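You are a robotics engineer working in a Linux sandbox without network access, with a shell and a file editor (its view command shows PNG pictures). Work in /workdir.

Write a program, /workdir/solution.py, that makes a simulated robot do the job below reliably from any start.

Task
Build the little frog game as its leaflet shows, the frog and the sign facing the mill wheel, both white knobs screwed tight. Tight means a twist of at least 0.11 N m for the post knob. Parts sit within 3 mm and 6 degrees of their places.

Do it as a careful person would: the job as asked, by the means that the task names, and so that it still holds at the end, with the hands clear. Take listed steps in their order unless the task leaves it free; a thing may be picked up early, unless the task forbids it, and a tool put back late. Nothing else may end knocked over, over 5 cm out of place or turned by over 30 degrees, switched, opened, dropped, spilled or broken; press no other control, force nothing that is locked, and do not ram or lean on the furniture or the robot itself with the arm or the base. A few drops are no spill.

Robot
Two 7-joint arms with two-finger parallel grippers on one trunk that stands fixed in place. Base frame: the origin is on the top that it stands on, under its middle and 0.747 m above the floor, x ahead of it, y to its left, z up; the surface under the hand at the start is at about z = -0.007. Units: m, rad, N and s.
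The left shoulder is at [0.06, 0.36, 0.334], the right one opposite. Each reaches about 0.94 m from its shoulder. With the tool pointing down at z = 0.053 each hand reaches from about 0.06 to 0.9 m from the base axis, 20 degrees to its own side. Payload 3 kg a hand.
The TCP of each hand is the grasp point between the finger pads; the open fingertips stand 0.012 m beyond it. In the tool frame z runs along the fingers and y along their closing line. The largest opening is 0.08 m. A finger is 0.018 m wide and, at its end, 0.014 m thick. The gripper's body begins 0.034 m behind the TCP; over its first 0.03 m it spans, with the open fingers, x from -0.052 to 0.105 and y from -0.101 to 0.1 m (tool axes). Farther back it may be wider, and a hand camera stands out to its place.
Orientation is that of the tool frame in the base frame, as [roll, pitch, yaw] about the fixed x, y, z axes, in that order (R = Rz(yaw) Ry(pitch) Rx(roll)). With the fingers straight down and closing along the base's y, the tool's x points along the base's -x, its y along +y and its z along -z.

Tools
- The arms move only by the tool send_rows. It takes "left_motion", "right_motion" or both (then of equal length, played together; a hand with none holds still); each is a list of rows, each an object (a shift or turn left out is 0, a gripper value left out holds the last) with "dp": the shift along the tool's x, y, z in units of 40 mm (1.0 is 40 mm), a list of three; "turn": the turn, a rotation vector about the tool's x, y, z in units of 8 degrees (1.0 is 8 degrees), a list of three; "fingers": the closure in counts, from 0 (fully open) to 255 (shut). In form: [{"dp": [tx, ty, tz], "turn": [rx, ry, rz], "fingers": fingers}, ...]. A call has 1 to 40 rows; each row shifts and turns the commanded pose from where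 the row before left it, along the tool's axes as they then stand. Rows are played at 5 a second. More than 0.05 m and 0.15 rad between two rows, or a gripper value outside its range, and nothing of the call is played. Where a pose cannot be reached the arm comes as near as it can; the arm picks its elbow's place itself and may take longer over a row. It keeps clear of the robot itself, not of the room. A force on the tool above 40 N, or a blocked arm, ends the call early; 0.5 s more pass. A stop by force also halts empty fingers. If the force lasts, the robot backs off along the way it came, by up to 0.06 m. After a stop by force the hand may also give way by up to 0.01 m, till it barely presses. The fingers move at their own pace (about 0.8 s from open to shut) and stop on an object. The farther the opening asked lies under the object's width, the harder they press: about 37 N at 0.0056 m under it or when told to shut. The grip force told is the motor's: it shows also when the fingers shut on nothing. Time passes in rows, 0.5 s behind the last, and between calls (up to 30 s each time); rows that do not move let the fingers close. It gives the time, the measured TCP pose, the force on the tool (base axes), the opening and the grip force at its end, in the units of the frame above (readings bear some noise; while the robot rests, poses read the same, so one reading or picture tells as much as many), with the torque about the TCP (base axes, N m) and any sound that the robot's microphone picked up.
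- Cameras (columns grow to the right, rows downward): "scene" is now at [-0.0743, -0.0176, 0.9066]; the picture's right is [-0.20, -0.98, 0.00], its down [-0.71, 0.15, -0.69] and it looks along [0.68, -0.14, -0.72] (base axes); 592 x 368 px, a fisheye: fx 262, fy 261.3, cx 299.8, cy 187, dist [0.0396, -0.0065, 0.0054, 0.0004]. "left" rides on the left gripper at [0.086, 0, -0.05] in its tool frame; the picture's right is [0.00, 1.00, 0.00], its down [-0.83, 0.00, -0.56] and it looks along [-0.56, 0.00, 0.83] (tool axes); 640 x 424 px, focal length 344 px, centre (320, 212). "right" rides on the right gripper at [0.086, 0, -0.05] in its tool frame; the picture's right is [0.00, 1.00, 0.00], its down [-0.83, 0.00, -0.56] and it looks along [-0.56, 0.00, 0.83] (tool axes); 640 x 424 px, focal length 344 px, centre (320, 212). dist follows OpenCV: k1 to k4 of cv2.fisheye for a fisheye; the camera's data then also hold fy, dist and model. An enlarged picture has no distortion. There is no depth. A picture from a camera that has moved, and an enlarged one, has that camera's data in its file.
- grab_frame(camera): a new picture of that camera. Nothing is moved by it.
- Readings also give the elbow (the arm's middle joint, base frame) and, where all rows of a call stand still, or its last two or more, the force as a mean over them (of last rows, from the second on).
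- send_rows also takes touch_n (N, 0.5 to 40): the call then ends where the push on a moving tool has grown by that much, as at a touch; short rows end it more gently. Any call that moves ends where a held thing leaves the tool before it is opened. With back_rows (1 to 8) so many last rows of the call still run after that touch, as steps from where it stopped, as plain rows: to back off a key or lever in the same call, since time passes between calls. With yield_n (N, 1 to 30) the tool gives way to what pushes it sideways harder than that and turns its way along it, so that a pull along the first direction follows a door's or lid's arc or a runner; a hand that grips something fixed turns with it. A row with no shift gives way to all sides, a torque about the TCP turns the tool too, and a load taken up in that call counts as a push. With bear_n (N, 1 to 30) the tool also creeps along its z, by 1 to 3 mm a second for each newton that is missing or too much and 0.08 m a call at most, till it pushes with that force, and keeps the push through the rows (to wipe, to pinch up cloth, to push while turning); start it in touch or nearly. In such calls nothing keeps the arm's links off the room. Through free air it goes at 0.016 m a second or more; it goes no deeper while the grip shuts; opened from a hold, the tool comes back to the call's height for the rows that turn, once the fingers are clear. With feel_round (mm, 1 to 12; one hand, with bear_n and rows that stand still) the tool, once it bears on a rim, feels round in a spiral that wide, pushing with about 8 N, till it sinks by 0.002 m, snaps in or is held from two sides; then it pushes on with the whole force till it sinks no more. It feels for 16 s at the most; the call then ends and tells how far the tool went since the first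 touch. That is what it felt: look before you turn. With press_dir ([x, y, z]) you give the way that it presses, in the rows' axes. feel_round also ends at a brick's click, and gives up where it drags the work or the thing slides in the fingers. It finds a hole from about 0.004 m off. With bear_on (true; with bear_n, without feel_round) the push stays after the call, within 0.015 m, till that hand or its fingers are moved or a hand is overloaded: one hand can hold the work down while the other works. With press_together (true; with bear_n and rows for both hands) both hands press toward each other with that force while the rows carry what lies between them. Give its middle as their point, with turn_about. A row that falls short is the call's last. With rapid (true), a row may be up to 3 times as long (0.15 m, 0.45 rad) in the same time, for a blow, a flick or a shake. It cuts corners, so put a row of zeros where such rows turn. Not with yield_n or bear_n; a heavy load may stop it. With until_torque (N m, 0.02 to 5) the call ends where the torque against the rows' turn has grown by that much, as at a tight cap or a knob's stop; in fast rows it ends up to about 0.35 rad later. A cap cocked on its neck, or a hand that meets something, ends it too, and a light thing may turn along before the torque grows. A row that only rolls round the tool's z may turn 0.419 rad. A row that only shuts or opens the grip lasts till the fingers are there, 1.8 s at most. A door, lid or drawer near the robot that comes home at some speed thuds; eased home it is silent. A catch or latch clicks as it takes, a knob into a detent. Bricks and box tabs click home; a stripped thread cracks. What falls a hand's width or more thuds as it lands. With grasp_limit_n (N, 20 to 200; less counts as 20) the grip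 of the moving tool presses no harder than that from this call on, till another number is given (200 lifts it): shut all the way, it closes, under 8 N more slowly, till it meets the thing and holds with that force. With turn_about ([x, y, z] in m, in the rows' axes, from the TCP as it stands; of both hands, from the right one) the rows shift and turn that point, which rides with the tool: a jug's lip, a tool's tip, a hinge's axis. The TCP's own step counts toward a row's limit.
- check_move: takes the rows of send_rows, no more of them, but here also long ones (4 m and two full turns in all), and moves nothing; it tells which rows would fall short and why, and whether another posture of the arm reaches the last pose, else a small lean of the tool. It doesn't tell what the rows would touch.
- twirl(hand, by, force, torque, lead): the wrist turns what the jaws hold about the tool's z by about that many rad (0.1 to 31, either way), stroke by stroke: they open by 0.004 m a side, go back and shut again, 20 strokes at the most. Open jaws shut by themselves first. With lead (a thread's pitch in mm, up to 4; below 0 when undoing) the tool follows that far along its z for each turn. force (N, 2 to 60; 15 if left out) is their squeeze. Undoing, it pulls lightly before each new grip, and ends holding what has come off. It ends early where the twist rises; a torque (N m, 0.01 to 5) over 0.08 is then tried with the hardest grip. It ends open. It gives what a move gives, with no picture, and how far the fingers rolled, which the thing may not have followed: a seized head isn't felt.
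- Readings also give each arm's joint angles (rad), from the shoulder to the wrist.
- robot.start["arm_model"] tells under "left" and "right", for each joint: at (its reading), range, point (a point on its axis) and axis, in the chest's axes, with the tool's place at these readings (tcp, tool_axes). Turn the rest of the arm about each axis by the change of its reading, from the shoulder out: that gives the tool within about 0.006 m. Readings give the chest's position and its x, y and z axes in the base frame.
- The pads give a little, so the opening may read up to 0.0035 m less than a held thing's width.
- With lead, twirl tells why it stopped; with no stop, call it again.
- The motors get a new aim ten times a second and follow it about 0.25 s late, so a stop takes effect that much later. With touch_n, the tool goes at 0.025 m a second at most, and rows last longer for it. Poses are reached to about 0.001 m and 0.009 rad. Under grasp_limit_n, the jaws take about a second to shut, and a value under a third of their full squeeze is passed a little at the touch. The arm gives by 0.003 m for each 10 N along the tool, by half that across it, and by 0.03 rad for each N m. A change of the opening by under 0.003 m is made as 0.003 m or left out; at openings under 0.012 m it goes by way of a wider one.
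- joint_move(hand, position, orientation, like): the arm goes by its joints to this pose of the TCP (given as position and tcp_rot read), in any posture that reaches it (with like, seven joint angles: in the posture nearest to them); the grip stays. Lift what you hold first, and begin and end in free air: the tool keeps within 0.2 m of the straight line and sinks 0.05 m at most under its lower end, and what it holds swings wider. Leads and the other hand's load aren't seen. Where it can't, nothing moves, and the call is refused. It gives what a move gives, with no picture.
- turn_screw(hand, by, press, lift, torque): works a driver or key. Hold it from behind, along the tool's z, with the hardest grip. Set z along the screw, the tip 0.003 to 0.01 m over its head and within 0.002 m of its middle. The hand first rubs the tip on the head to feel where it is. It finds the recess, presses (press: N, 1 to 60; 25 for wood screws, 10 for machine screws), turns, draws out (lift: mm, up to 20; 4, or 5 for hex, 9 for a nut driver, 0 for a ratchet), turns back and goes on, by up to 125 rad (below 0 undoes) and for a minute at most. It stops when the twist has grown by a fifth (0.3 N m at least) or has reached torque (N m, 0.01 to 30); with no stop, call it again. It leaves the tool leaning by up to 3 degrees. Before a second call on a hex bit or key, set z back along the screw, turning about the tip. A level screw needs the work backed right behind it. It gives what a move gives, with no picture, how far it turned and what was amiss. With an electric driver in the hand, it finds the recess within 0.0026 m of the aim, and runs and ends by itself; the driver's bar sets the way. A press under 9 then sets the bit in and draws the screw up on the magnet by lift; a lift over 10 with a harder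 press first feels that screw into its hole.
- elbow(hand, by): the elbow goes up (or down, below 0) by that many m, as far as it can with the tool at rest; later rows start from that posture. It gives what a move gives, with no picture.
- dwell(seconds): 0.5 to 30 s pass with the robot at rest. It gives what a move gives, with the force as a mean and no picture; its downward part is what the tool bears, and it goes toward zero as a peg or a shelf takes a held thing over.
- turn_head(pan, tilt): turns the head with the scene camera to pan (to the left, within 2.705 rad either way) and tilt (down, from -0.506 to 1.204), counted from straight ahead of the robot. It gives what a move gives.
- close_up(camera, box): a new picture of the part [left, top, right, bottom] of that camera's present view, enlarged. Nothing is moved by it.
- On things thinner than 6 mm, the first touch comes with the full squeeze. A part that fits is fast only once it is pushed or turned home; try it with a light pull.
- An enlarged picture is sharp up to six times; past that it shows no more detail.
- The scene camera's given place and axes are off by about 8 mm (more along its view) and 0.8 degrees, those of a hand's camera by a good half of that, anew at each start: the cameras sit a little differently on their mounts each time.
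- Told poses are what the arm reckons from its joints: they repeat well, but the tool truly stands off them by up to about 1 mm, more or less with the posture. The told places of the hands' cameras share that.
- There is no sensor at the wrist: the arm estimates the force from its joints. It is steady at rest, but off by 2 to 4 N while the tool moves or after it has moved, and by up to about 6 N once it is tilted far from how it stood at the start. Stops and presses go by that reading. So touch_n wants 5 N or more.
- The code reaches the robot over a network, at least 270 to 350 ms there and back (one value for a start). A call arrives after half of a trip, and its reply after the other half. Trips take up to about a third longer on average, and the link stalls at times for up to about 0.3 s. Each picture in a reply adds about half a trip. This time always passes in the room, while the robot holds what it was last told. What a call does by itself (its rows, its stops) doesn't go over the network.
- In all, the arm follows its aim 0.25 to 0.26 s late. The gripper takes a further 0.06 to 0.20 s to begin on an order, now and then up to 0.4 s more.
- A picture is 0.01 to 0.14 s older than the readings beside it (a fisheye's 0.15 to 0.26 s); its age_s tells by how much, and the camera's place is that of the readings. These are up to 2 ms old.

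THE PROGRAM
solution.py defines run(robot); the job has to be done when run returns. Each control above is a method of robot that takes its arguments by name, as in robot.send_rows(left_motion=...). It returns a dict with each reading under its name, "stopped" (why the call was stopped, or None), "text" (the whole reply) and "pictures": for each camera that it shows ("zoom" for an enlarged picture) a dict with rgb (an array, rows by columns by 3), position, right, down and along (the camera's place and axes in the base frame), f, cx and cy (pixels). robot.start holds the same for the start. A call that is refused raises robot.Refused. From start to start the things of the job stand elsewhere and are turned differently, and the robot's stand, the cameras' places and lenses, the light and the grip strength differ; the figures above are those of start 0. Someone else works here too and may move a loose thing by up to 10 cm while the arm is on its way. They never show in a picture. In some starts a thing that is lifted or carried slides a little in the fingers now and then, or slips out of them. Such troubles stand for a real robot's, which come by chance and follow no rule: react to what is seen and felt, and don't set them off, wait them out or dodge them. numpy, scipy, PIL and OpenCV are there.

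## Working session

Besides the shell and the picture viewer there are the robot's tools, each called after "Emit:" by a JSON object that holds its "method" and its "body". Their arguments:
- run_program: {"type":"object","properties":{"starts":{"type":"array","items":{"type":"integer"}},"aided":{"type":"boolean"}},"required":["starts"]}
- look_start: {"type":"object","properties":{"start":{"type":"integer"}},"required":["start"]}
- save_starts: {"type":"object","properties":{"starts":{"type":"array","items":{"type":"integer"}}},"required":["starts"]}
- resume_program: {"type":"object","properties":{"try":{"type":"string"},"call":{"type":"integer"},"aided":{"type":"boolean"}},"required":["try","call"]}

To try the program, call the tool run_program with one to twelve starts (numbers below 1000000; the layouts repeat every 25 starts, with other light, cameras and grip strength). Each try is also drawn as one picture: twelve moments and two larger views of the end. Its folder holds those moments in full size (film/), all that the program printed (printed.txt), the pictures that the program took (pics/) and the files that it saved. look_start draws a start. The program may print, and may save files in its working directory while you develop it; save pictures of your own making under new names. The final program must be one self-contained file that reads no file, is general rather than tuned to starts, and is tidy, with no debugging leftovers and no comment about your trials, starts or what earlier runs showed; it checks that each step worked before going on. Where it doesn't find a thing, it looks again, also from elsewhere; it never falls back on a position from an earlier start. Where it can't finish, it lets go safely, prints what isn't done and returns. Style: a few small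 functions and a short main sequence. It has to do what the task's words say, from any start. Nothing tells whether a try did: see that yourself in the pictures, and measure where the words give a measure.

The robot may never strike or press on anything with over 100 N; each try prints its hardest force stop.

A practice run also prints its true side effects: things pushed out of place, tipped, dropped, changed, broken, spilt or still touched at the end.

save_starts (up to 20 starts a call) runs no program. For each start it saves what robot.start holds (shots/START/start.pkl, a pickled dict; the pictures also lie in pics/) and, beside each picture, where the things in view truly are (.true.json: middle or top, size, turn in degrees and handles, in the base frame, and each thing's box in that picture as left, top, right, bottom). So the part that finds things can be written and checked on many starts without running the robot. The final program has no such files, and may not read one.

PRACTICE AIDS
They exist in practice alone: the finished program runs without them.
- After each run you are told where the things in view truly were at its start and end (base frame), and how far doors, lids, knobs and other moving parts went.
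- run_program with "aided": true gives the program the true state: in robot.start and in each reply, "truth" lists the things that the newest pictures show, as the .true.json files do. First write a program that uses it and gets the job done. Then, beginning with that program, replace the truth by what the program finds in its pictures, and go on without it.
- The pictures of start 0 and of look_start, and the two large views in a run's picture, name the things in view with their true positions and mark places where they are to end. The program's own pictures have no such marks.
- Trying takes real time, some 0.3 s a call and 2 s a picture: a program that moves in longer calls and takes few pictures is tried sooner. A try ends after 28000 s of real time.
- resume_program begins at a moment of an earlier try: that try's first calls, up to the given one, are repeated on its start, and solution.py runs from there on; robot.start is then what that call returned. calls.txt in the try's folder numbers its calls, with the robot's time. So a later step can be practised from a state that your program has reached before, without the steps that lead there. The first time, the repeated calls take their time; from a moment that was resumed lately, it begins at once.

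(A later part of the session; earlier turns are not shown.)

```bash
cd /workdir && ls && diff -r src src_024 && echo same && wc -l src/*.py && cat build.py
```

```text
build.py
dev.py
e1.py
ed.py
ff.py
fitcase.py
fitparts.py
hand.py
harness.py
hk_drop.py
hk_exp.py
hk_main.py
hk_short.py
hk_survey.py
lib0.py
mont.py
mount0.pkl
mv.py
n.sh
pics
pp.py
rp.py
runs
shots
solution.py
src
src_008
src_011
src_012
src_014
src_017
src_023
src_024
src_push
st.py
start0
t.py
t10.py
t11.py
t12.py
t13.py
t14.py
t2.py
t3.py
t4.py
t5.py
t6.py
t7.py
t8.py
t9.py
v
why.py
same
  175 src/a_geom.py
  255 src/b_shapes.py
  261 src/c_vision.py
  243 src/e_arm.py
  231 src/f_survey.py
  320 src/g_plan.py
  419 src/h_work.py
 1904 total
"""build.py final | build.py hooks.py [run:snapindex ...]"""
import sys, glob, pickle, base64
src=''.join(open(f).read() for f in sorted(glob.glob('src/*.py')))
if sys.argv[1]!='final':
    h=open('harness.py').read().replace('#HOOKS#',''.join(open(f).read() for f in sys.argv[1].split(',')))
    S=[]
    for a in sys.argv[2:]:
        run,k=a.split(':'); d=pickle.load(open(f'runs/{run}/log.pkl','rb')); s=d['snaps'][int(k)]
        s['t']=[e[3]['time_s'] for e in d['log'] if e[0]<=s['n'] and isinstance(e[3],dict) and 'time_s' in e[3]][-1]
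        print(run,'resume at call',s['n'],s['t']); S.append(s)
    h=h.replace('#STATE#',f"STATES = pickle.loads(base64.b64decode({base64.b64encode(pickle.dumps(S))!r}))")
    src+=h
open('solution.py','w').write(src)
compile(src,'solution.py','exec')
print(len(src.splitlines()),'lines')
```

```bash
cd /workdir && cat src/a_geom.py src/b_shapes.py
```

```text
"""Builds the little frog game: frog, mill wheel, bridges, side panels, sign, sun and knobs.

Every thing is modelled as a few convex pieces. Their outlines are matched to the pictures to
find the things, and their surfaces are used to pick grips and paths that touch nothing else.
Poses are 4 x 4 matrices in metres; shapes are written down in millimetres.
"""
import copy
import functools
import itertools
from dataclasses import dataclass, replace

import cv2
import numpy as np
from scipy.optimize import least_squares
from scipy.spatial import ConvexHull, cKDTree
from scipy.spatial.transform import Rotation

MM = 0.001
COLOURS = ["yellow", "white", "green", "red", "pale", "plain"]


# ---------------------------------------------------------------- poses

def frame(position=(0, 0, 0), axes=np.eye(3)):
    pose = np.eye(4)
    pose[:3, :3], pose[:3, 3] = axes, position
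    return pose


def shift(x=0.0, y=0.0, z=0.0):
    return frame((x, y, z))


def turn(axis, degrees):
    return frame(axes=Rotation.from_euler(axis, degrees, degrees=True).as_matrix())


def inv(pose):
    return frame(-pose[:3, :3].T @ pose[:3, 3], pose[:3, :3].T)


def apply(pose, points):
    return np.asarray(points) @ pose[:3, :3].T + pose[:3, 3]


def twist(six):
    """The pose made of a shift and a rotation vector."""
    return frame(six[:3], Rotation.from_rotvec(six[3:]).as_matrix())


def untwist(pose):
    return np.r_[pose[:3, 3], Rotation.from_matrix(pose[:3, :3]).as_rotvec()]


def at_height(pose, height):
    """The pose raised to at least that height."""
    return shift(z=max(0.0, height - pose[2, 3])) @ pose


def apart(first, second):
    return np.linalg.norm(first[:3, 3] - second[:3, 3])


def angle_between(first, second):
    return np.degrees(np.arccos(np.clip((np.sum(first[:3, :3] * second[:3, :3]) - 1) / 2, -1, 1)))


def heading(pose):
    return np.degrees(np.arctan2(pose[1, 0], pose[0, 0]))


def slant(pose):
    """The angle between a pose's z axis and straight up."""
    return np.degrees(np.arccos(np.clip(pose[2, 2], -1, 1)))


def unit(vectors):
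    return vectors / (np.linalg.norm(vectors, axis=-1, keepdims=True) + 1e-12)


def square_to(vector, axis):
    """The direction nearest to the vector's that is square to the axis."""
    return unit(vector - vector @ unit(axis) * unit(axis))


def spanned(x, z):
    """The axes that have x exactly and z as nearly as can be."""
    return np.column_stack([unit(x), unit(np.cross(z, x)), square_to(z, x)])


# ---------------------------------------------------------------- shapes

def box(xs, ys, zs):
    """The corners of a box; a single number stands for a span that wide about zero."""
    spans = [(-s / 2, s / 2) if np.isscalar(s) else s for s in (xs, ys, zs)]
    return np.array(list(itertools.product(*spans)), float)


def lathe(profile, sides=20):
    """Points of a round body about z, from pairs of radius and height."""
    angles = np.arange(sides) * 2 * np.pi / sides
    return np.array([(r * np.cos(a), r * np.sin(a), z) for r, z in profile for a in angles])


def ball(radii, sides=12):
    rises = np.linspace(-1.45, 1.45, sides // 2 + 1)
    return lathe(list(zip(np.cos(rises), np.sin(rises))), sides) * radii


def mirrored(*pieces):
    return [piece * (side, 1, 1) for piece in pieces for side in (1, -1)]


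def edge_samples(hull, spacing):
    """Rows of point, direction and the two faces' normals along the edges of a convex piece."""
    rows = []
    for face, neighbours in enumerate(hull.neighbors):
        for corner, other in enumerate(neighbours):
            normals = hull.equations[[face, other], :3]
            if other > face and normals[0] @ normals[1] < 0.9999:
                a, b = hull.points[np.delete(hull.simplices[face], corner)]
                count = max(1, round(np.linalg.norm(b - a) / spacing))
                points = a + np.outer((np.arange(count) + 0.5) / count, b - a)
                rows.append(np.c_[points, np.tile(np.r_[unit(b - a), normals.ravel()], (count, 1))])
    return np.vstack(rows).reshape(-1, 4, 3)


def surface_samples(hull, spacing):
    points = []
    for a, b, c in hull.points[hull.simplices]:
        count = int(np.linalg.norm([b - a, c - a, c - b], axis=1).max() / spacing) + 1
        i, j = np.triu_indices(count + 1)
        points.append(a + np.outer(i / count, b - a) + np.outer(1 - j / count, c - a))
    points = np.vstack(points)
    cells = np.round(points / spacing * 2)
    return np.vstack([hull.points, points[np.unique(cells, axis=0, return_index=True)[1]]])


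class Shape:
    """A rigid body made of convex pieces, listed by their colour; a turned one is round about z."""

    def __init__(self, spacing=2, turned=False, **coloured):
        pieces = [(COLOURS.index(name), ConvexHull(points * MM))
                  for name, group in coloured.items() for points in group]
        self.colours = np.array([colour for colour, _ in pieces])
        self.hulls = [hull for _, hull in pieces]
        edges = [edge_samples(hull, spacing * MM) for hull in self.hulls]
        self.edges = np.vstack(edges)
        self.edge_colours = np.repeat(self.colours, [len(rows) for rows in edges])
        self.planes = np.vstack([hull.equations for hull in self.hulls]).astype(np.float32)
        self.first_planes = np.cumsum([0] + [len(hull.equations) for hull in self.hulls[:-1]])
        self.cloud = np.vstack([surface_samples(hull, 2.5 * spacing * MM) for hull in self.hulls])
        self.bounds = np.array([self.cloud.min(0), self.cloud.max(0)])
        self.middle = self.bounds.mean(0)
        self.radius = np.linalg.norm(self.cloud - self.middle, axis=1).max()
        self.core = self.hulls[0].points.mean(0)
        self.turned = turned
        self.grain = max(3 * MM, self.radius / 16)

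    def hits(self, pose, eye, rays):
        """How far each ray from the eye runs till it meets the body, and the colour there."""
        eye, rays = apply(inv(pose), eye), rays @ pose[:3, :3]
        distance, colour = np.full(len(rays), np.inf), np.full(len(rays), -1)
        near = np.linalg.norm(np.cross(self.middle - eye, rays), axis=1) < self.radius
        if near.any():
            slope = rays[near].astype(np.float32) @ self.planes[:, :3].T
            slope[slope == 0] = 1e-9
            cut = -(self.planes @ np.append(eye, 1)).astype(np.float32) / slope
            enter = np.maximum.reduceat(np.where(slope < 0, cut, 0), self.first_planes, axis=1)
            leave = np.minimum.reduceat(np.where(slope > 0, cut, 9), self.first_planes, axis=1)
            enter[(enter >= leave) | (enter <= 0)] = np.inf
            distance[near], colour[near] = enter.min(1), self.colours[enter.argmin(1)]
        return distance, np.where(np.isfinite(distance), colour, -1)


DECK = 60


def case_shape():
    low, tall = (DECK, DECK + 41.7), (DECK, DECK + 99.8)
    lips = [box(3.6, (9, 16.1), low) + (118 + side, -108, 0) for side in (7.4, -7.4)]
    lips += [lip * (1, -1, 1) for lip in lips]
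    lips += [box((101.9, 109), 3.6, tall) + (0, 108 + side, 0) for side in (7.4, -7.4)]
    posts = [box(18.3, 18.3, low) + (118, -108, 0), box(18.3, 18.3, tall) + (118, 108, 0)]
    prong = np.vstack([box(5, (3.1, 7.9), (22, 26)), box(5, (5.2, 7.9), (23, 29.2))])
    brass = mirrored(box((20.6, 23.6), (5.4, 64.6), (0, 6)),
                     *[lathe([(6.5, 0), (6.5, 12)]) + (x, -55, 0) for x in (47, 93)],
                     *[piece + (21, -55, 0) for piece in (box(5, 15.8, (0, 22)), prong, prong * (1, -1, 1))])
    brass += [box(47.2, (5.4, 8.4), (0, 6)), box(47.2, (61.6, 64.6), (0, 6))]
    return Shape(green=[box(259.7, 239.7, (DECK - 9.5, DECK))],
                 red=[box(255.8, 235.8, (0, DECK - 9.5))] + mirrored(*posts, *lips),
                 yellow=[piece + (0, 0, DECK) for piece in brass],
                 plain=mirrored(lathe([(3, DECK + 100), (3, DECK + 111.5)], 8) + (118, 108, 0)))


def frog_shape():
    base = np.vstack([box(37.6, 49.2, (0, 8.2)), box(40, 51.6, (1.2, 8.2))])
    jaws = [apply(turn("x", -24), box(27.2, (-10.7, 8), 4.7)) + (0, -17, 41.7),
            box(26.4, (-28.2, -9), (22.7, 27.4))]
    limbs = mirrored(ball(4.8) + (9, -14.7, 48.2), ball((6.2, 12.8, 9.7)) + (14, 11, 16.8),
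                     apply(turn("x", -20), box(4, 5, 18)) + (14, -17.5, 16.2))
    return Shape(yellow=[base, ball((18.2, 21.2, 18), 20) + (0, 3.2, 25.2), *jaws, *limbs],
                 plain=[box(22, (-21, -10), (27, 39))])


def wheel_shape():
    hub, axle = (apply(turn("y", 90), lathe([(r, -half), (r, half)], 12)) for r, half in ((4, 17.5), (2.5, 27)))
    return Shape(yellow=[box(29.9, 37.7, 3), box(29.9, 3, 37.7), hub], plain=[axle])


def bridge_shape():
    ribs = [box((x, x), 14, (-9, 0)) + (0, 0, 40.8 - 8 * (x / 28) ** 2) for x in np.linspace(-28, 28, 7)]
    legs = mirrored(lathe([(2.2, 0), (3, 1.5), (3, 30)], 12) + (23, 0, 0))
    return Shape(yellow=[np.vstack(ribs[k:k + 2]) for k in (2, 3, 1, 4, 0, 5)] + legs)


def sun_shape():
    ray = np.vstack([box(11.3, 8, 42.1), box(1.8, 8, 51.7)])
    return Shape(yellow=[apply(turn("y", angle), ray) + (0, 0, 40) for angle in range(0, 180, 30)]
                 + [box(16, 6, (0, 25))])


def panel(length, height):
    return np.vstack([box(length, 10, (1.4, height - 1.4)), box(length - 2.8, 7.2, (0, height))])


def board_shape():
    holders = mirrored(box(5, 16, (9, 38)) + (21, -5, 0),
                       *[lathe([(7, 9), (7, 19)], 12) + (x, -71, 0) for x in (32, 78)])
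    return Shape(3, pale=[box(210, 200, (0, 9))], plain=holders + [box(24, 14, (9, 21)) + (55, 65, 0)])


def rack_shape():
    clips = [box(24, 6, (9, 23)) + (65, slot + side, 0) for slot in (-60, 0, 60) for side in (9, -9)]
    return Shape(3, pale=[box(230, 170, (0, 9))], plain=mirrored(*clips))


def leaflet_shape():
    return Shape(4, white=[apply(turn("x", -28), box(420, (0, 3), (0, 300)))])


@functools.cache
def hand_boxes(opening):
    """Low and high corners of the fingers, palm, camera and wrist, in the tool's frame."""
    finger = [box(18, (0, 14), (-7, 12)), box(20, (7, 21), (-16, -6)), box(22, (10, 26), (-35, -16))]
    body = [box(40, 202, (-110, -34)), box((-52, -20), 36, (-88, -50)), box((70, 108), 26, (-95, -54)),
            box((20, 70), 12, (-110, -72)), box(130, 130, (-290, -108))]
    pieces = mirrored(*[piece[:, (1, 0, 2)] + (opening / MM / 2, 0, 0) for piece in finger])
    return np.sort([piece[:, (1, 0, 2)] for piece in pieces] + body, axis=1)[:, (0, -1)] * MM


@functools.cache
def hand_shape(opening_mm):
    return Shape(4, plain=[box(*corners.T / MM) for corners in hand_boxes(opening_mm * MM)])


FOREARM = Shape(20, plain=[box((-55, 400), 190, 120)])
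FAR = 30 * MM


def gap_to(cloud, pose, boxes):
    """How far boxes at that pose stay from the points."""
    local = apply(inv(pose), cloud)
    local = local[((local > boxes.min((0, 1)) - FAR) & (local < boxes.max((0, 1)) + FAR)).all(1), None]
    return np.maximum(boxes[:, 0] - local, local - boxes[:, 1]).max(2).min(initial=FAR)


# ---------------------------------------------------------------- kinds of things and their grips

X, Y, Z = np.eye(3)


@dataclass(eq=False)
class Grip:
    """The tool's pose in a part's frame and the width it meets; a final grip can put the part in its seat."""
    pose: np.ndarray
    width: float
    cost: float
    final: bool = True
    play: float = 4.5 * MM


def grips(point, closing, approach, width, pitches, cost=0.0, depths=(3,), final=True, aside=0):
    """Tool poses in a part's frame; the pinched point lies a depth beyond the TCP, and maybe aside of it."""
    axes = np.column_stack([np.cross(closing, approach), closing, approach])
    return [Grip(frame(np.multiply(point, MM), axes) @ turn("y", pitch)
                 @ shift(aside * np.sign(pitch) * MM, 0, -depth * MM) @ turn("z", flip),
                 width * MM, cost + 0.03 * depth, final)
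            for pitch, flip, depth in itertools.product(pitches, (0, 180), depths)]


def all_round(some, twins):
    return [replace(grip, pose=twin @ grip.pose) for twin in twins for grip in some]


@dataclass(eq=False)
class Kind:
    """What is known of a sort of thing.

    twins: moves that leave it as it is. look_alikes: moves that may go unnoticed at a glance.
    usual and fallen: directions in it that may point down. entry: how deep it goes into its seat.
    rigid: along which of its axes it has a place; it may spin about a single one.
    """
    name: str
    shape: Shape
    grips: tuple = ()
    twins: tuple = (np.eye(4),)
    look_alikes: tuple = (np.eye(4),)
    usual: tuple = (-Z,)
    fallen: tuple = ()
    entry: float = 0.0
    rigid: tuple = (1, 1, 1)

    def __post_init__(self):
        behind_the_fingers = hand_boxes(0)[6:]
        self.grips = [grip for grip in self.grips if gap_to(self.shape.cloud, grip.pose, behind_the_fingers) > MM]


BOTH_WAYS = (np.eye(4), turn("z", 180))
EITHER_EDGE = (np.eye(4), shift(z=40 * MM) @ turn("x", 180))
ROLLS = [turn("x", angle) for angle in range(0, 360, 45)]
SPINS = [turn("z", angle) for angle in range(0, 360, 15)]
LEANS = range(-45, 46, 15)
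HALF_ROUND = range(-90, 91, 15)
AROUND = range(-180, 180, 15)

CASE = Kind("case", case_shape())
BOARD = Kind("figure board", board_shape())
RACK = Kind("panel rack", rack_shape())
LEAFLET = Kind("leaflet", leaflet_shape())
FROG = Kind(
    "frog", frog_shape(), entry=6 * MM, look_alikes=BOTH_WAYS,
    grips=grips((0, 9, 17), X, -Z, 39.5, AROUND, 0, (4.5, 7)) + grips((0, -2, 25), Y, -Z, 53, AROUND, 0.4, (3, 8))
    + [grip for x in (-10, 0, 10) for grip in grips((x, 0, 4), Y, Z, 52, AROUND, 0.7, final=False)],
    fallen=[(0.4, 0, -1), (-0.4, 0, -1), (0, 0.4, -1), (0, -0.4, -1), X, -X, Y, -Y, (0, 0.35, 1)])
WHEEL = Kind(
    "mill wheel", wheel_shape(), entry=9.5 * MM, rigid=(1, 0, 0),
    twins=[a @ b for a in BOTH_WAYS for b in ROLLS], look_alikes=[turn("x", angle) for angle in (-15, 15, 45)],
    grips=all_round(grips((0, 0, 15), Y, -Z, 3, LEANS), ROLLS[::2])
    + all_round(grips((0, 0, 12.3), Y, -Z, 28.8, LEANS, 1.2, (0,)), ROLLS[1::2])
    + grips((0, 0, 0), X, -Z, 54, AROUND, 3),
    usual=[(0, 0.27, -1)], fallen=[-Z, (0, 1, -1), (0.84, 0, -0.54), (0.74, 0.47, -0.47)])
BRIDGE = Kind(
    "bridge", bridge_shape(), entry=12 * MM, twins=BOTH_WAYS,
    grips=grips((0, 0, 35), Y, -Z, 14, HALF_ROUND, 0, (3, 6))
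    + all_round(grips((17, 0, 33), Y, -Z, 14, HALF_ROUND, 0.5), BOTH_WAYS)
    + grips((0, 0, 35), Y, Z, 14, (0,), 0.5, final=False)
    + grips((0, 0, 28.5), X, -Z, 56, AROUND, 0.4, (3, 7), final=False)
    + all_round(grips((0, 0, 28.5), X, Y, 56, (30, 45), 0.3, (8, 10), False, aside=5), BOTH_WAYS)
    + grips((0, 0, 36.3), Z, Y, 9, AROUND, 0.6, (3, 7, 11), final=False)
    + all_round(grips((23, 0, 12), X, Y, 6, AROUND, 3, (3, 8), final=False), BOTH_WAYS),
    usual=[-Z, Y], fallen=[(0.25, 0, -1), (0.3, 1, 0), (-0.3, 1, 0), (0, 1, 0.4), (0, 1, -0.4), Z])
BY_THE_RIM = all_round([grip for x in range(-45, 46, 15)
                        for grip in grips((x, 0, 35), Y, -Z, 10, (0, -10, 10), 1.5 + (x / 25) ** 2)], EITHER_EDGE)
SIDE = Kind(
    "side panel", Shape(yellow=[panel(193.7, 40)]), entry=42 * MM,
    twins=[a @ b for a in BOTH_WAYS for b in EITHER_EDGE],
    grips=all_round([grip for x in range(-45, 46, 15)
                     for grip in grips((x, 0, 30), Y, -Z, 10, LEANS, (x / 20) ** 2)
                     + grips((x, 0, 20), Z, Y, 40, (0,), (x / 20) ** 2, (3, 9, 11), final=False)], EITHER_EDGE)
    + BY_THE_RIM,
    fallen=[Y])
SIGN = Kind(
    "sign", Shape(yellow=[panel(212.8, 98), box(22, 12, (98, 110))]), entry=100 * MM,
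    grips=grips((0, 0, 102), Y, -Z, 12, LEANS)
    + all_round(grips((23, 0, 88), Y, -Z, 10, LEANS, 2)
                + grips((0, 0, 104), X, Y, 22, (-45, -30), 0, (8, 10), aside=6), BOTH_WAYS),
    fallen=[Y])
SUN = Kind(
    "sun", sun_shape(), entry=12 * MM, twins=BOTH_WAYS,
    grips=grips((0, 0, 40), Y, -Z, 8, HALF_ROUND, -0.3, (5, 13, 22))
    + all_round(grips((0, 0, 40), X, Y, 51.7, LEANS, 0.5, (10,), aside=7.5), BOTH_WAYS),
    fallen=[Y, (0, 1, 0.3), (0, 1, -0.3)])
FROM_THE_TOP = all_round(grips((0, 0, 18), Y, -Z, 32, (0,), 0, (6,)), SPINS[:12])
KNOB = Kind(
    "knob", Shape(turned=True, white=[lathe([(16, 0), (16, 21.7), (13.3, 26), (7, 30.4), (1, 32)], 24)]),
    entry=11.5 * MM, twins=SPINS[::2], rigid=(0, 0, 1),
    grips=FROM_THE_TOP + all_round(grips((0, 0, 14), Y, -Z, 32, set(AROUND) - {0}, 0.3), SPINS[:12]),
    usual=[(0, 0.2, -1)], fallen=[(0, 0.5, -1), Y, (0, 0.5, 1)])


def corners(kind):
    return box(*kind.shape.bounds.T) * kind.rigid


def misfit(kind, pose, goal):
    """How far the corners of a thing are from where they would be at the goal."""
    return min(np.linalg.norm(apply(pose, corners(kind)) - apply(goal @ twin, corners(kind)), axis=1).max()
               for twin in kind.twins)


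@dataclass(eq=False)
class Thing:
    kind: Kind
    pose: np.ndarray = None
    lost_at: np.ndarray = None
    tries: int = 0

    @property
    def middle(self):
        return apply(self.pose, self.kind.shape.middle)

    def lose(self):
        self.lost_at, self.pose = self.middle, None


@dataclass(eq=False)
class Seat:
    """Where on another thing, its anchor, a part of some kind belongs, and the part that sits there."""
    kind: Kind
    anchor: Thing
    place: np.ndarray
    part: Thing = None
    tries: int = 0

    @property
    def goal(self):
        return self.anchor.pose @ self.place


def leaflet_seats(case, sign):
    """The seats in the order in which the leaflet fills them."""
    def on_deck(kind, x, y, z=0.0, yaw=0):
        return Seat(kind, case, shift(x * MM, y * MM, (DECK + z) * MM) @ turn("z", yaw))

    return [on_deck(FROG, 0, 35), on_deck(WHEEL, 0, -55, 22.4),
            on_deck(BRIDGE, 70, -55), on_deck(BRIDGE, -70, -55),
            on_deck(SIDE, 118, 0, yaw=90), on_deck(SIDE, -118, 0, yaw=90),
            on_deck(SIGN, 0, 108), Seat(SUN, sign, shift(z=98 * MM)),
            on_deck(KNOB, 118, 108, 100), on_deck(KNOB, -118, 108, 100)]
```

```bash
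cd /workdir && cat src/g_plan.py
```

```text
# ---------------------------------------------------------------- choosing grips and paths

STANDOFF = 45 * MM


@dataclass(eq=False)
class Hold:
    """An arm holding a part by a grip at a pose, and how wide the fingers may open there."""
    arm: Arm
    grip: Grip
    pose: np.ndarray
    opening: float
    cost: float

    @property
    def tool(self):
        return self.pose @ self.grip.pose


def total_cost(way):
    return sum(hold.cost for hold in way)


def clearance(bench, cloud, pose, boxes):
    """How far boxes at that pose stay from the points and from the table."""
    height = pose[2, 3] + (boxes * pose[2, :3]).min(1).sum(1).min() - bench.table
    return height if height < 0 else min(height, gap_to(cloud, pose, boxes))


def swept_hand(opening):
    """The room taken by a hand that comes and goes along its fingers."""
    return hand_boxes(opening) - [(0, 0, STANDOFF), (0, 0, 0)]


def forearm_clear(cloud, arm, tool):
    return gap_to(cloud[cloud[:, 2] > tool[2, 3]], arm.forearm(tool), FOREARM.bounds[None]) > 10 * MM


def route(bench, arm, end):
    """The lowest way to the end on which the hand and its load pass well over everything."""
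    load = arm.load
    cloud, hand = bench.cloud(load, bench.other(arm).load), hand_boxes(arm.opening)

    def clear(tool):
        if load:
            sagged = shift(z=-min(arm.grip.play, 0.04)) @ tool @ inv(arm.grip.pose)
            if clearance(bench, cloud, sagged, load.kind.shape.bounds[None]) < 0.02:
                return False
        return clearance(bench, cloud, tool, hand) > 0.02 and forearm_clear(cloud, arm, tool)

    for height in np.arange(min(arm.aim[2, 3], end[2, 3], 0.4), 0.42, 0.02):
        bends = [arm.risen(arm.aim, height)]
        bends += arm.swing_round(bends[0], arm.risen(end, height))
        if all(map(clear, [*bends, *arm.between(bends, swing=0.25)])):
            break
    return [*bends, end]


def holds_at(bench, part, poses, grips, gaps=(10 * MM,), without=(), brush=0.0):
    """The ways in which an arm can hold the part at one of the poses, the best first."""
    everything, found = bench.cloud(part, *without), []
    for pose in poses:
        cloud = everything[np.linalg.norm(everything - pose[:3, 3], axis=1) < 0.42]
        for grip in grips:
            tool = pose @ grip.pose
            lean = 180 - slant(tool)
            if lean > 65:
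                continue
            room, gap = max((min(clearance(bench, cloud, tool, swept_hand(grip.width + gap - 2 * brush)), gap / 2), gap)
                            for gap in gaps)
            for arm in bench.arms.values():
                if room > 1.2 * MM and arm.strain(tool) < 6 and forearm_clear(cloud, arm, tool):
                    failures = sum(old.arm is arm and apart(old.tool, tool) < 0.012
                                   and angle_between(old.tool, tool) < 25 for old in bench.tried)
                    cost = grip.cost / 2 + (lean / 35) ** 2 + 5 * MM / room + arm.strain(tool) + failures
                    found.append(Hold(arm, grip, pose, grip.width + gap, cost))
    return sorted(found, key=lambda hold: hold.cost)


def righting(part):
    """The poses through which the lying sign is tipped up on its edge, or a bridge cocked in a socket is eased."""
    pose = part.pose
    if part.kind is SIGN and slant(pose) > 30:
        upright, shares = frame(pose[:3, 3] + 5 * MM * Z, spanned(pose[:3, 0], Z)), np.linspace(0.1, 0.8, 8)
    elif part.kind is BRIDGE and 4 < slant(pose) < 25:
        upright, shares = frame(pose[:3, 3] + 25 * MM * abs(pose[2, 0]) * Z) @ turn("z", heading(pose)), [0.7]
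    else:
        return []
    return [pose @ twist(share * untwist(inv(pose) @ upright)) for share in shares]


def pick_ups(bench, part, grips=None, without=()):
    """The holds on a part where it lies; a finger may brush the neighbour to get in between two panels."""
    picks = holds_at(bench, part, [part.pose], grips or part.kind.grips, (7 * MM, 11 * MM, 16 * MM), without)
    if part.kind is SIDE and not grips:
        picks += holds_at(bench, part, [part.pose], BY_THE_RIM, [3 * MM], without, brush=2.5 * MM)
    cloud, poses = bench.cloud(part), righting(part)
    return [pick for pick in picks if not pick.grip.final or all(
        clearance(bench, cloud, pose @ pick.grip.pose, hand_boxes(pick.grip.width)) > MM for pose in poses)]


def set_downs(bench, part, poses):
    return holds_at(bench, part, poses, [grip for grip in part.kind.grips if grip.final])


def reachable(way):
    """Whether each arm gets to its holds in turn."""
    for arm, holds in itertools.groupby(way, key=lambda hold: hold.arm):
        poses = []
        for hold in holds:
            above = at_height(hold.tool @ shift(z=-0.1), 0.22)
            poses += [above, hold.tool, above]
        if not arm.can_reach(*poses):
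            return False
    return True


def best_way(ways):
    """The cheapest of the chains of holds that is in reach."""
    out_of_reach = set()
    hopeful = (way for way in sorted(ways, key=total_cost) if out_of_reach.isdisjoint(way))
    for way in itertools.islice(hopeful, 40):
        if reachable(way):
            return way
        out_of_reach.add(next((hold for hold in way[:-1] if not reachable([hold])), way[-1]))
    return None


def direct_ways(picks, places):
    return [(pick, place) for pick in picks for place in places if pick.arm is place.arm and pick.grip is place.grip]


@functools.cache
def gap_between_hands(first, second):
    """How far two hands with these grips on one part stay from each other."""
    if not 60 < slant(inv(first.pose) @ second.pose) < 155:
        return 0.0
    a, b = first.pose[:3, :3].T, second.pose[:3, :3].T
    directions, spans = np.vstack([a, b, *unit(np.cross(a[:, None], b))]), []
    for grip in (first, second):
        along = swept_hand(grip.width + 12 * MM)[:, :, None] * (directions @ grip.pose[:3, :3])
        spans.append(np.sort(along, axis=1).sum(3) + directions @ grip.pose[:3, 3])
    return np.maximum(spans[0][:, :1] - spans[1][:, 1], spans[1][:, 0] - spans[0][:, 1:]).max(2).min()


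def can_share(first, second):
    return gap_between_hands(first, second) > 8 * MM


def meetings(bench, part, giver, first, second):
    """The best pairs of holds over the case by which the giver's first grip passes to the other hand's second."""
    cloud, giving, taking, pairs = bench.cloud(part), first.pose[:3, 2], second.pose[:3, 2], []
    cloud = cloud[cloud[:, 2] > bench.table + 0.07]
    level = turn("z", 90 * giver.side) @ inv(frame(axes=spanned(taking - giving, -taking - giving)))
    for height, yaw, roll in itertools.product((0.22, 0.28, 0.34), (0, -25, 25), (0, -25)):
        pose = shift(0.42, 0, height) @ turn("z", yaw) @ turn("y", roll) @ level @ frame(-first.pose[:3, 3])
        pair = [Hold(arm, grip, pose, grip.width + 12 * MM, 4 * height + 10 * MM / gap_between_hands(first, second))
                for arm, grip in ((giver, first), (bench.other(giver), second))]
        for hold in pair:
            hold.cost += hold.grip.cost / 4 + hold.arm.strain(hold.tool) + (2 - slant(hold.tool) / 90) ** 2
        if clearance(bench, cloud, pose, part.kind.shape.bounds[None]) > 0.025 and all(
                clearance(bench, cloud, hold.tool, swept_hand(0.08)) > 0.025 for hold in pair):
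            pairs.append(pair)
    return sorted(pairs, key=total_cost)[:2]


def handover_ways(bench, part, picks, places, twice):
    """Ways on which the part changes hands: once, or there and back."""
    meet = functools.cache(functools.partial(meetings, bench, part))
    relays = functools.cache(lambda held: [grip for grip in part.kind.grips if can_share(held, grip)])
    pairs = [(pick, place) for pick in picks for place in places if (pick.arm is place.arm) == twice]
    ways = []
    for pick, place in sorted(pairs, key=total_cost)[:5000]:
        first, last = pick.grip, place.grip
        if twice:
            usable = [grip for grip in relays(first) if can_share(grip, last)]
            usable.sort(key=lambda grip: grip.cost + 0.04 / min(gap_between_hands(first, grip),
                                                                gap_between_hands(grip, last)))
            ways += [(pick, *there, *back, place) for grip in usable[:6] for there in meet(pick.arm, first, grip)
                     for back in meet(bench.other(pick.arm), grip, last)]
        elif can_share(first, last):
            ways += [(pick, *pair, place) for pair in meet(pick.arm, first, last)]
        if len(ways) > (600 if twice else 120):
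            break
    return ways


def fingertips_at(point, yaw):
    """Upright and leaning poses of the tool whose fingertips reach down to the point."""
    return [frame(point) @ turn("z", yaw + flip) @ DOWN @ turn("y", pitch) @ shift(np.sign(pitch) * 9 * MM, 0, -12 * MM)
            for flip in (0, 180) for pitch in (0, -20, 20, -40, 40)]


def rough_grips(part):
    """Grips from above right across a part, for one that lies at an odd angle."""
    shape, found = part.kind.shape, []
    for along, yaw in itertools.product((0, -0.25, 0.25), range(0, 180, 15)):
        across = frame(apply(part.pose, shape.core + along * shape.bounds[1, 0] * X))
        across = across @ turn("z", heading(part.pose) + yaw)
        points = apply(inv(across) @ part.pose, shape.cloud)
        points = points[abs(points[:, 0]) < 10 * MM]
        low, high = points[:, 1].min(), points[:, 1].max()
        height = np.mean([points[abs(points[:, 1] - side) < 1.5 * MM, 2].mean() for side in (low, high)])
        pinched = apply(across, (0, (low + high) / 2, max(height, points[:, 2].max() - 0.025)))
        found += [Grip(inv(part.pose) @ tool, high - low, 4 * abs(along) + 100 * (high - low + tool[2, 3] - pinched[2]),
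                       final=False, play=high - low)
                  for below in (1.5, 3, 7, 12) for tool in fingertips_at(pinched - below * MM * Z, heading(across))]
    return [grip for grip in found if grip.width < 0.062]


def presses(part):
    """Poses of the shut fingers with their tips on top of the part."""
    shape, found = part.kind.shape, []
    body = apply(part.pose, shape.cloud)
    for along, yaw in itertools.product((0, -0.3, 0.3, -0.6, 0.6), range(0, 180, 15)):
        spot = apply(part.pose, shape.core + along * shape.bounds[1, 0] * X)
        under = body[np.linalg.norm((body - spot)[:, :2], axis=1) < 0.016]
        top = under[under[:, 2] > under[:, 2].max() - 1.5 * MM].mean(0)
        found += [Grip(inv(part.pose) @ tool, 0.0, 0.0) for tool in fingertips_at(top, heading(part.pose) + yaw)]
    return found


def slideways(bench, part):
    """Directions in which the part can slide, each with the poses that it passes before it meets something."""
    cloud, bounds = bench.cloud(part), part.kind.shape.bounds[None]
    for thing, yaw in itertools.product((bench.case, part), range(0, 360, 30)):
        ahead = turn("z", heading(thing.pose) + yaw)[:3, 0]
        poses = (frame(length * ahead) @ part.pose for length in np.arange(0.005, 0.201, 0.005))
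        yield ahead, list(itertools.takewhile(lambda pose: gap_to(cloud, pose, bounds) > -3 * MM, poses))[3::4]


def way_to_drag_free(bench, part):
    """How the fingertips can slide the part along the table to where it can be gripped."""
    grips, ways = [*part.kind.grips, *rough_grips(part)[::3]], []
    starts = holds_at(bench, part, [part.pose], presses(part), [8 * MM])
    for ahead, poses in slideways(bench, part):
        ends, spare = starts, 0
        for pose in poses:
            ends = holds_at(bench, part, [pose], list(dict.fromkeys(end.grip for end in ends)), [8 * MM])
            if not ends or spare == 2:
                break
            if holds_at(bench, part, [pose], grips):
                spare += 1
                for end in ends:
                    lead = (end.tool[:3, 3] - apply(pose, part.kind.shape.middle)) @ ahead
                    end.cost += 17 * apart(pose, part.pose) - 2 * spare - 20 * lead
                ways += direct_ways(starts, ends)
    return best_way(ways)


def free_places(bench, part, attitude, arms):
    """Poses on the bare table, not far from the part, with room all round for a hand."""
    cloud = bench.cloud(part)[::10]
    spots = np.mgrid[0.18:0.58:0.02, -0.5:0.51:0.02].reshape(2, -1).T + (0, bench.case.pose[1, 3])
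    for arm in bench.arms.values():
        spots = spots[np.linalg.norm(spots - arm.shoulder[:2], axis=1) > 0.335]
    spots = spots[np.any([np.linalg.norm(spots - arm.shoulder[:2], axis=1) < 0.7 for arm in arms], axis=0)]
    attitude = frame(axes=attitude[:3, :3]) @ frame(-part.kind.shape.middle)
    body = apply(attitude, part.kind.shape.cloud)
    low, tall = (cKDTree(points[:, :2]) for points in (cloud, cloud[cloud[:, 2] > bench.table + 0.04]))
    rated = []
    for spin in SPINS[::2]:
        footprint = spots[:, None] + apply(spin, body[::len(body) // 40])[:, :2]
        room = np.minimum(low.query(footprint)[0].min(1), tall.query(spots)[0] - 0.08)
        merit = np.minimum(room, 0.05) - 0.03 * np.linalg.norm(spots - part.middle[:2], axis=1)
        merit -= np.maximum(abs(footprint[..., 1] - bench.case.pose[1, 3]).max(1) - 0.54, 0)
        rated.append((merit.max(), shift(*spots[merit.argmax()], bench.table - body[:, 2].min()) @ spin @ attitude))
    best = max(merit for merit, _ in rated)
    return [pose for merit, pose in rated if merit > best - 0.02]


def way_to_stand_free(bench, part, picks):
    """How to stand the part up on the bare table, where it can be gripped anew."""
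    handy = list(dict.fromkeys(pick.grip for pick in picks if slant(pick.grip.pose) > 125))[:40]
    places = free_places(bench, part, np.eye(4), bench.arms.values())
    return best_way(direct_ways(picks, holds_at(bench, part, places, handy)))


def way_to_lay_free(bench, part, picks):
    """How to get hold of the part anyhow."""
    return best_way([[pick] for pick in picks + pick_ups(bench, part, rough_grips(part))])


def way_along_rack(bench, panels, places):
    """How to set the sign aside in the rack, so that a hand gets at a panel in front of it."""
    sign, ways = bench.sign, []
    for rack in [prop for prop in bench.props if prop.kind is RACK and sign.pose is not None]:
        along, across, _ = apply(inv(sign.pose), rack.pose[:3, 3])
        for y, x in itertools.product((0, np.copysign(0.12, across)), (0.098, -0.098)):
            pose = sign.pose @ shift(along + x, y)
            if apart(pose, sign.pose) < 0.02 or gap_to(bench.cloud(sign, rack), pose, SIGN.shape.bounds[None]) < 8 * MM:
                continue
            then = bench.imagine([Thing(SIGN, pose)])
            picks = [pick for panel in panels for pick in pick_ups(then, panel, without=[sign])]
            if freed := best_way(direct_ways(picks, places)):
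                ends = [replace(end, cost=end.cost + total_cost(freed)) for end in set_downs(bench, sign, [pose])]
                ways += direct_ways(pick_ups(bench, sign), ends)
    return best_way(ways)


def choose(bench, parts, places):
    """The part that is easiest to bring to one of the places, and the way, with few changes of hands."""
    picks = {part: pick_ups(bench, part) for part in parts}
    owner = {pick: part for part in parts for pick in picks[part]}
    ways = direct_ways(owner, places)
    for twice, limit in ((False, 10), (True, 15)):
        if way := best_way([way for way in ways if total_cost(way) < limit]):
            return owner[way[0]], way
        ways = [way for way in ways if total_cost(way) >= limit]
        ways += [way for part in parts for way in handover_ways(bench, part, picks[part], places, twice)]
    way = best_way([way for way in ways if total_cost(way) < 26])
    return (owner[way[0]], way) if way else (max(parts, key=lambda part: len(picks[part])), None)


def finished_game(bench):
    """The parts as they will stand in the end."""
    sign = Thing(SIGN, next(seat.goal for seat in bench.seats if seat.kind is SIGN))
    return [Thing(seat.kind, seat.goal) for seat in leaflet_seats(bench.case, sign)]
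```

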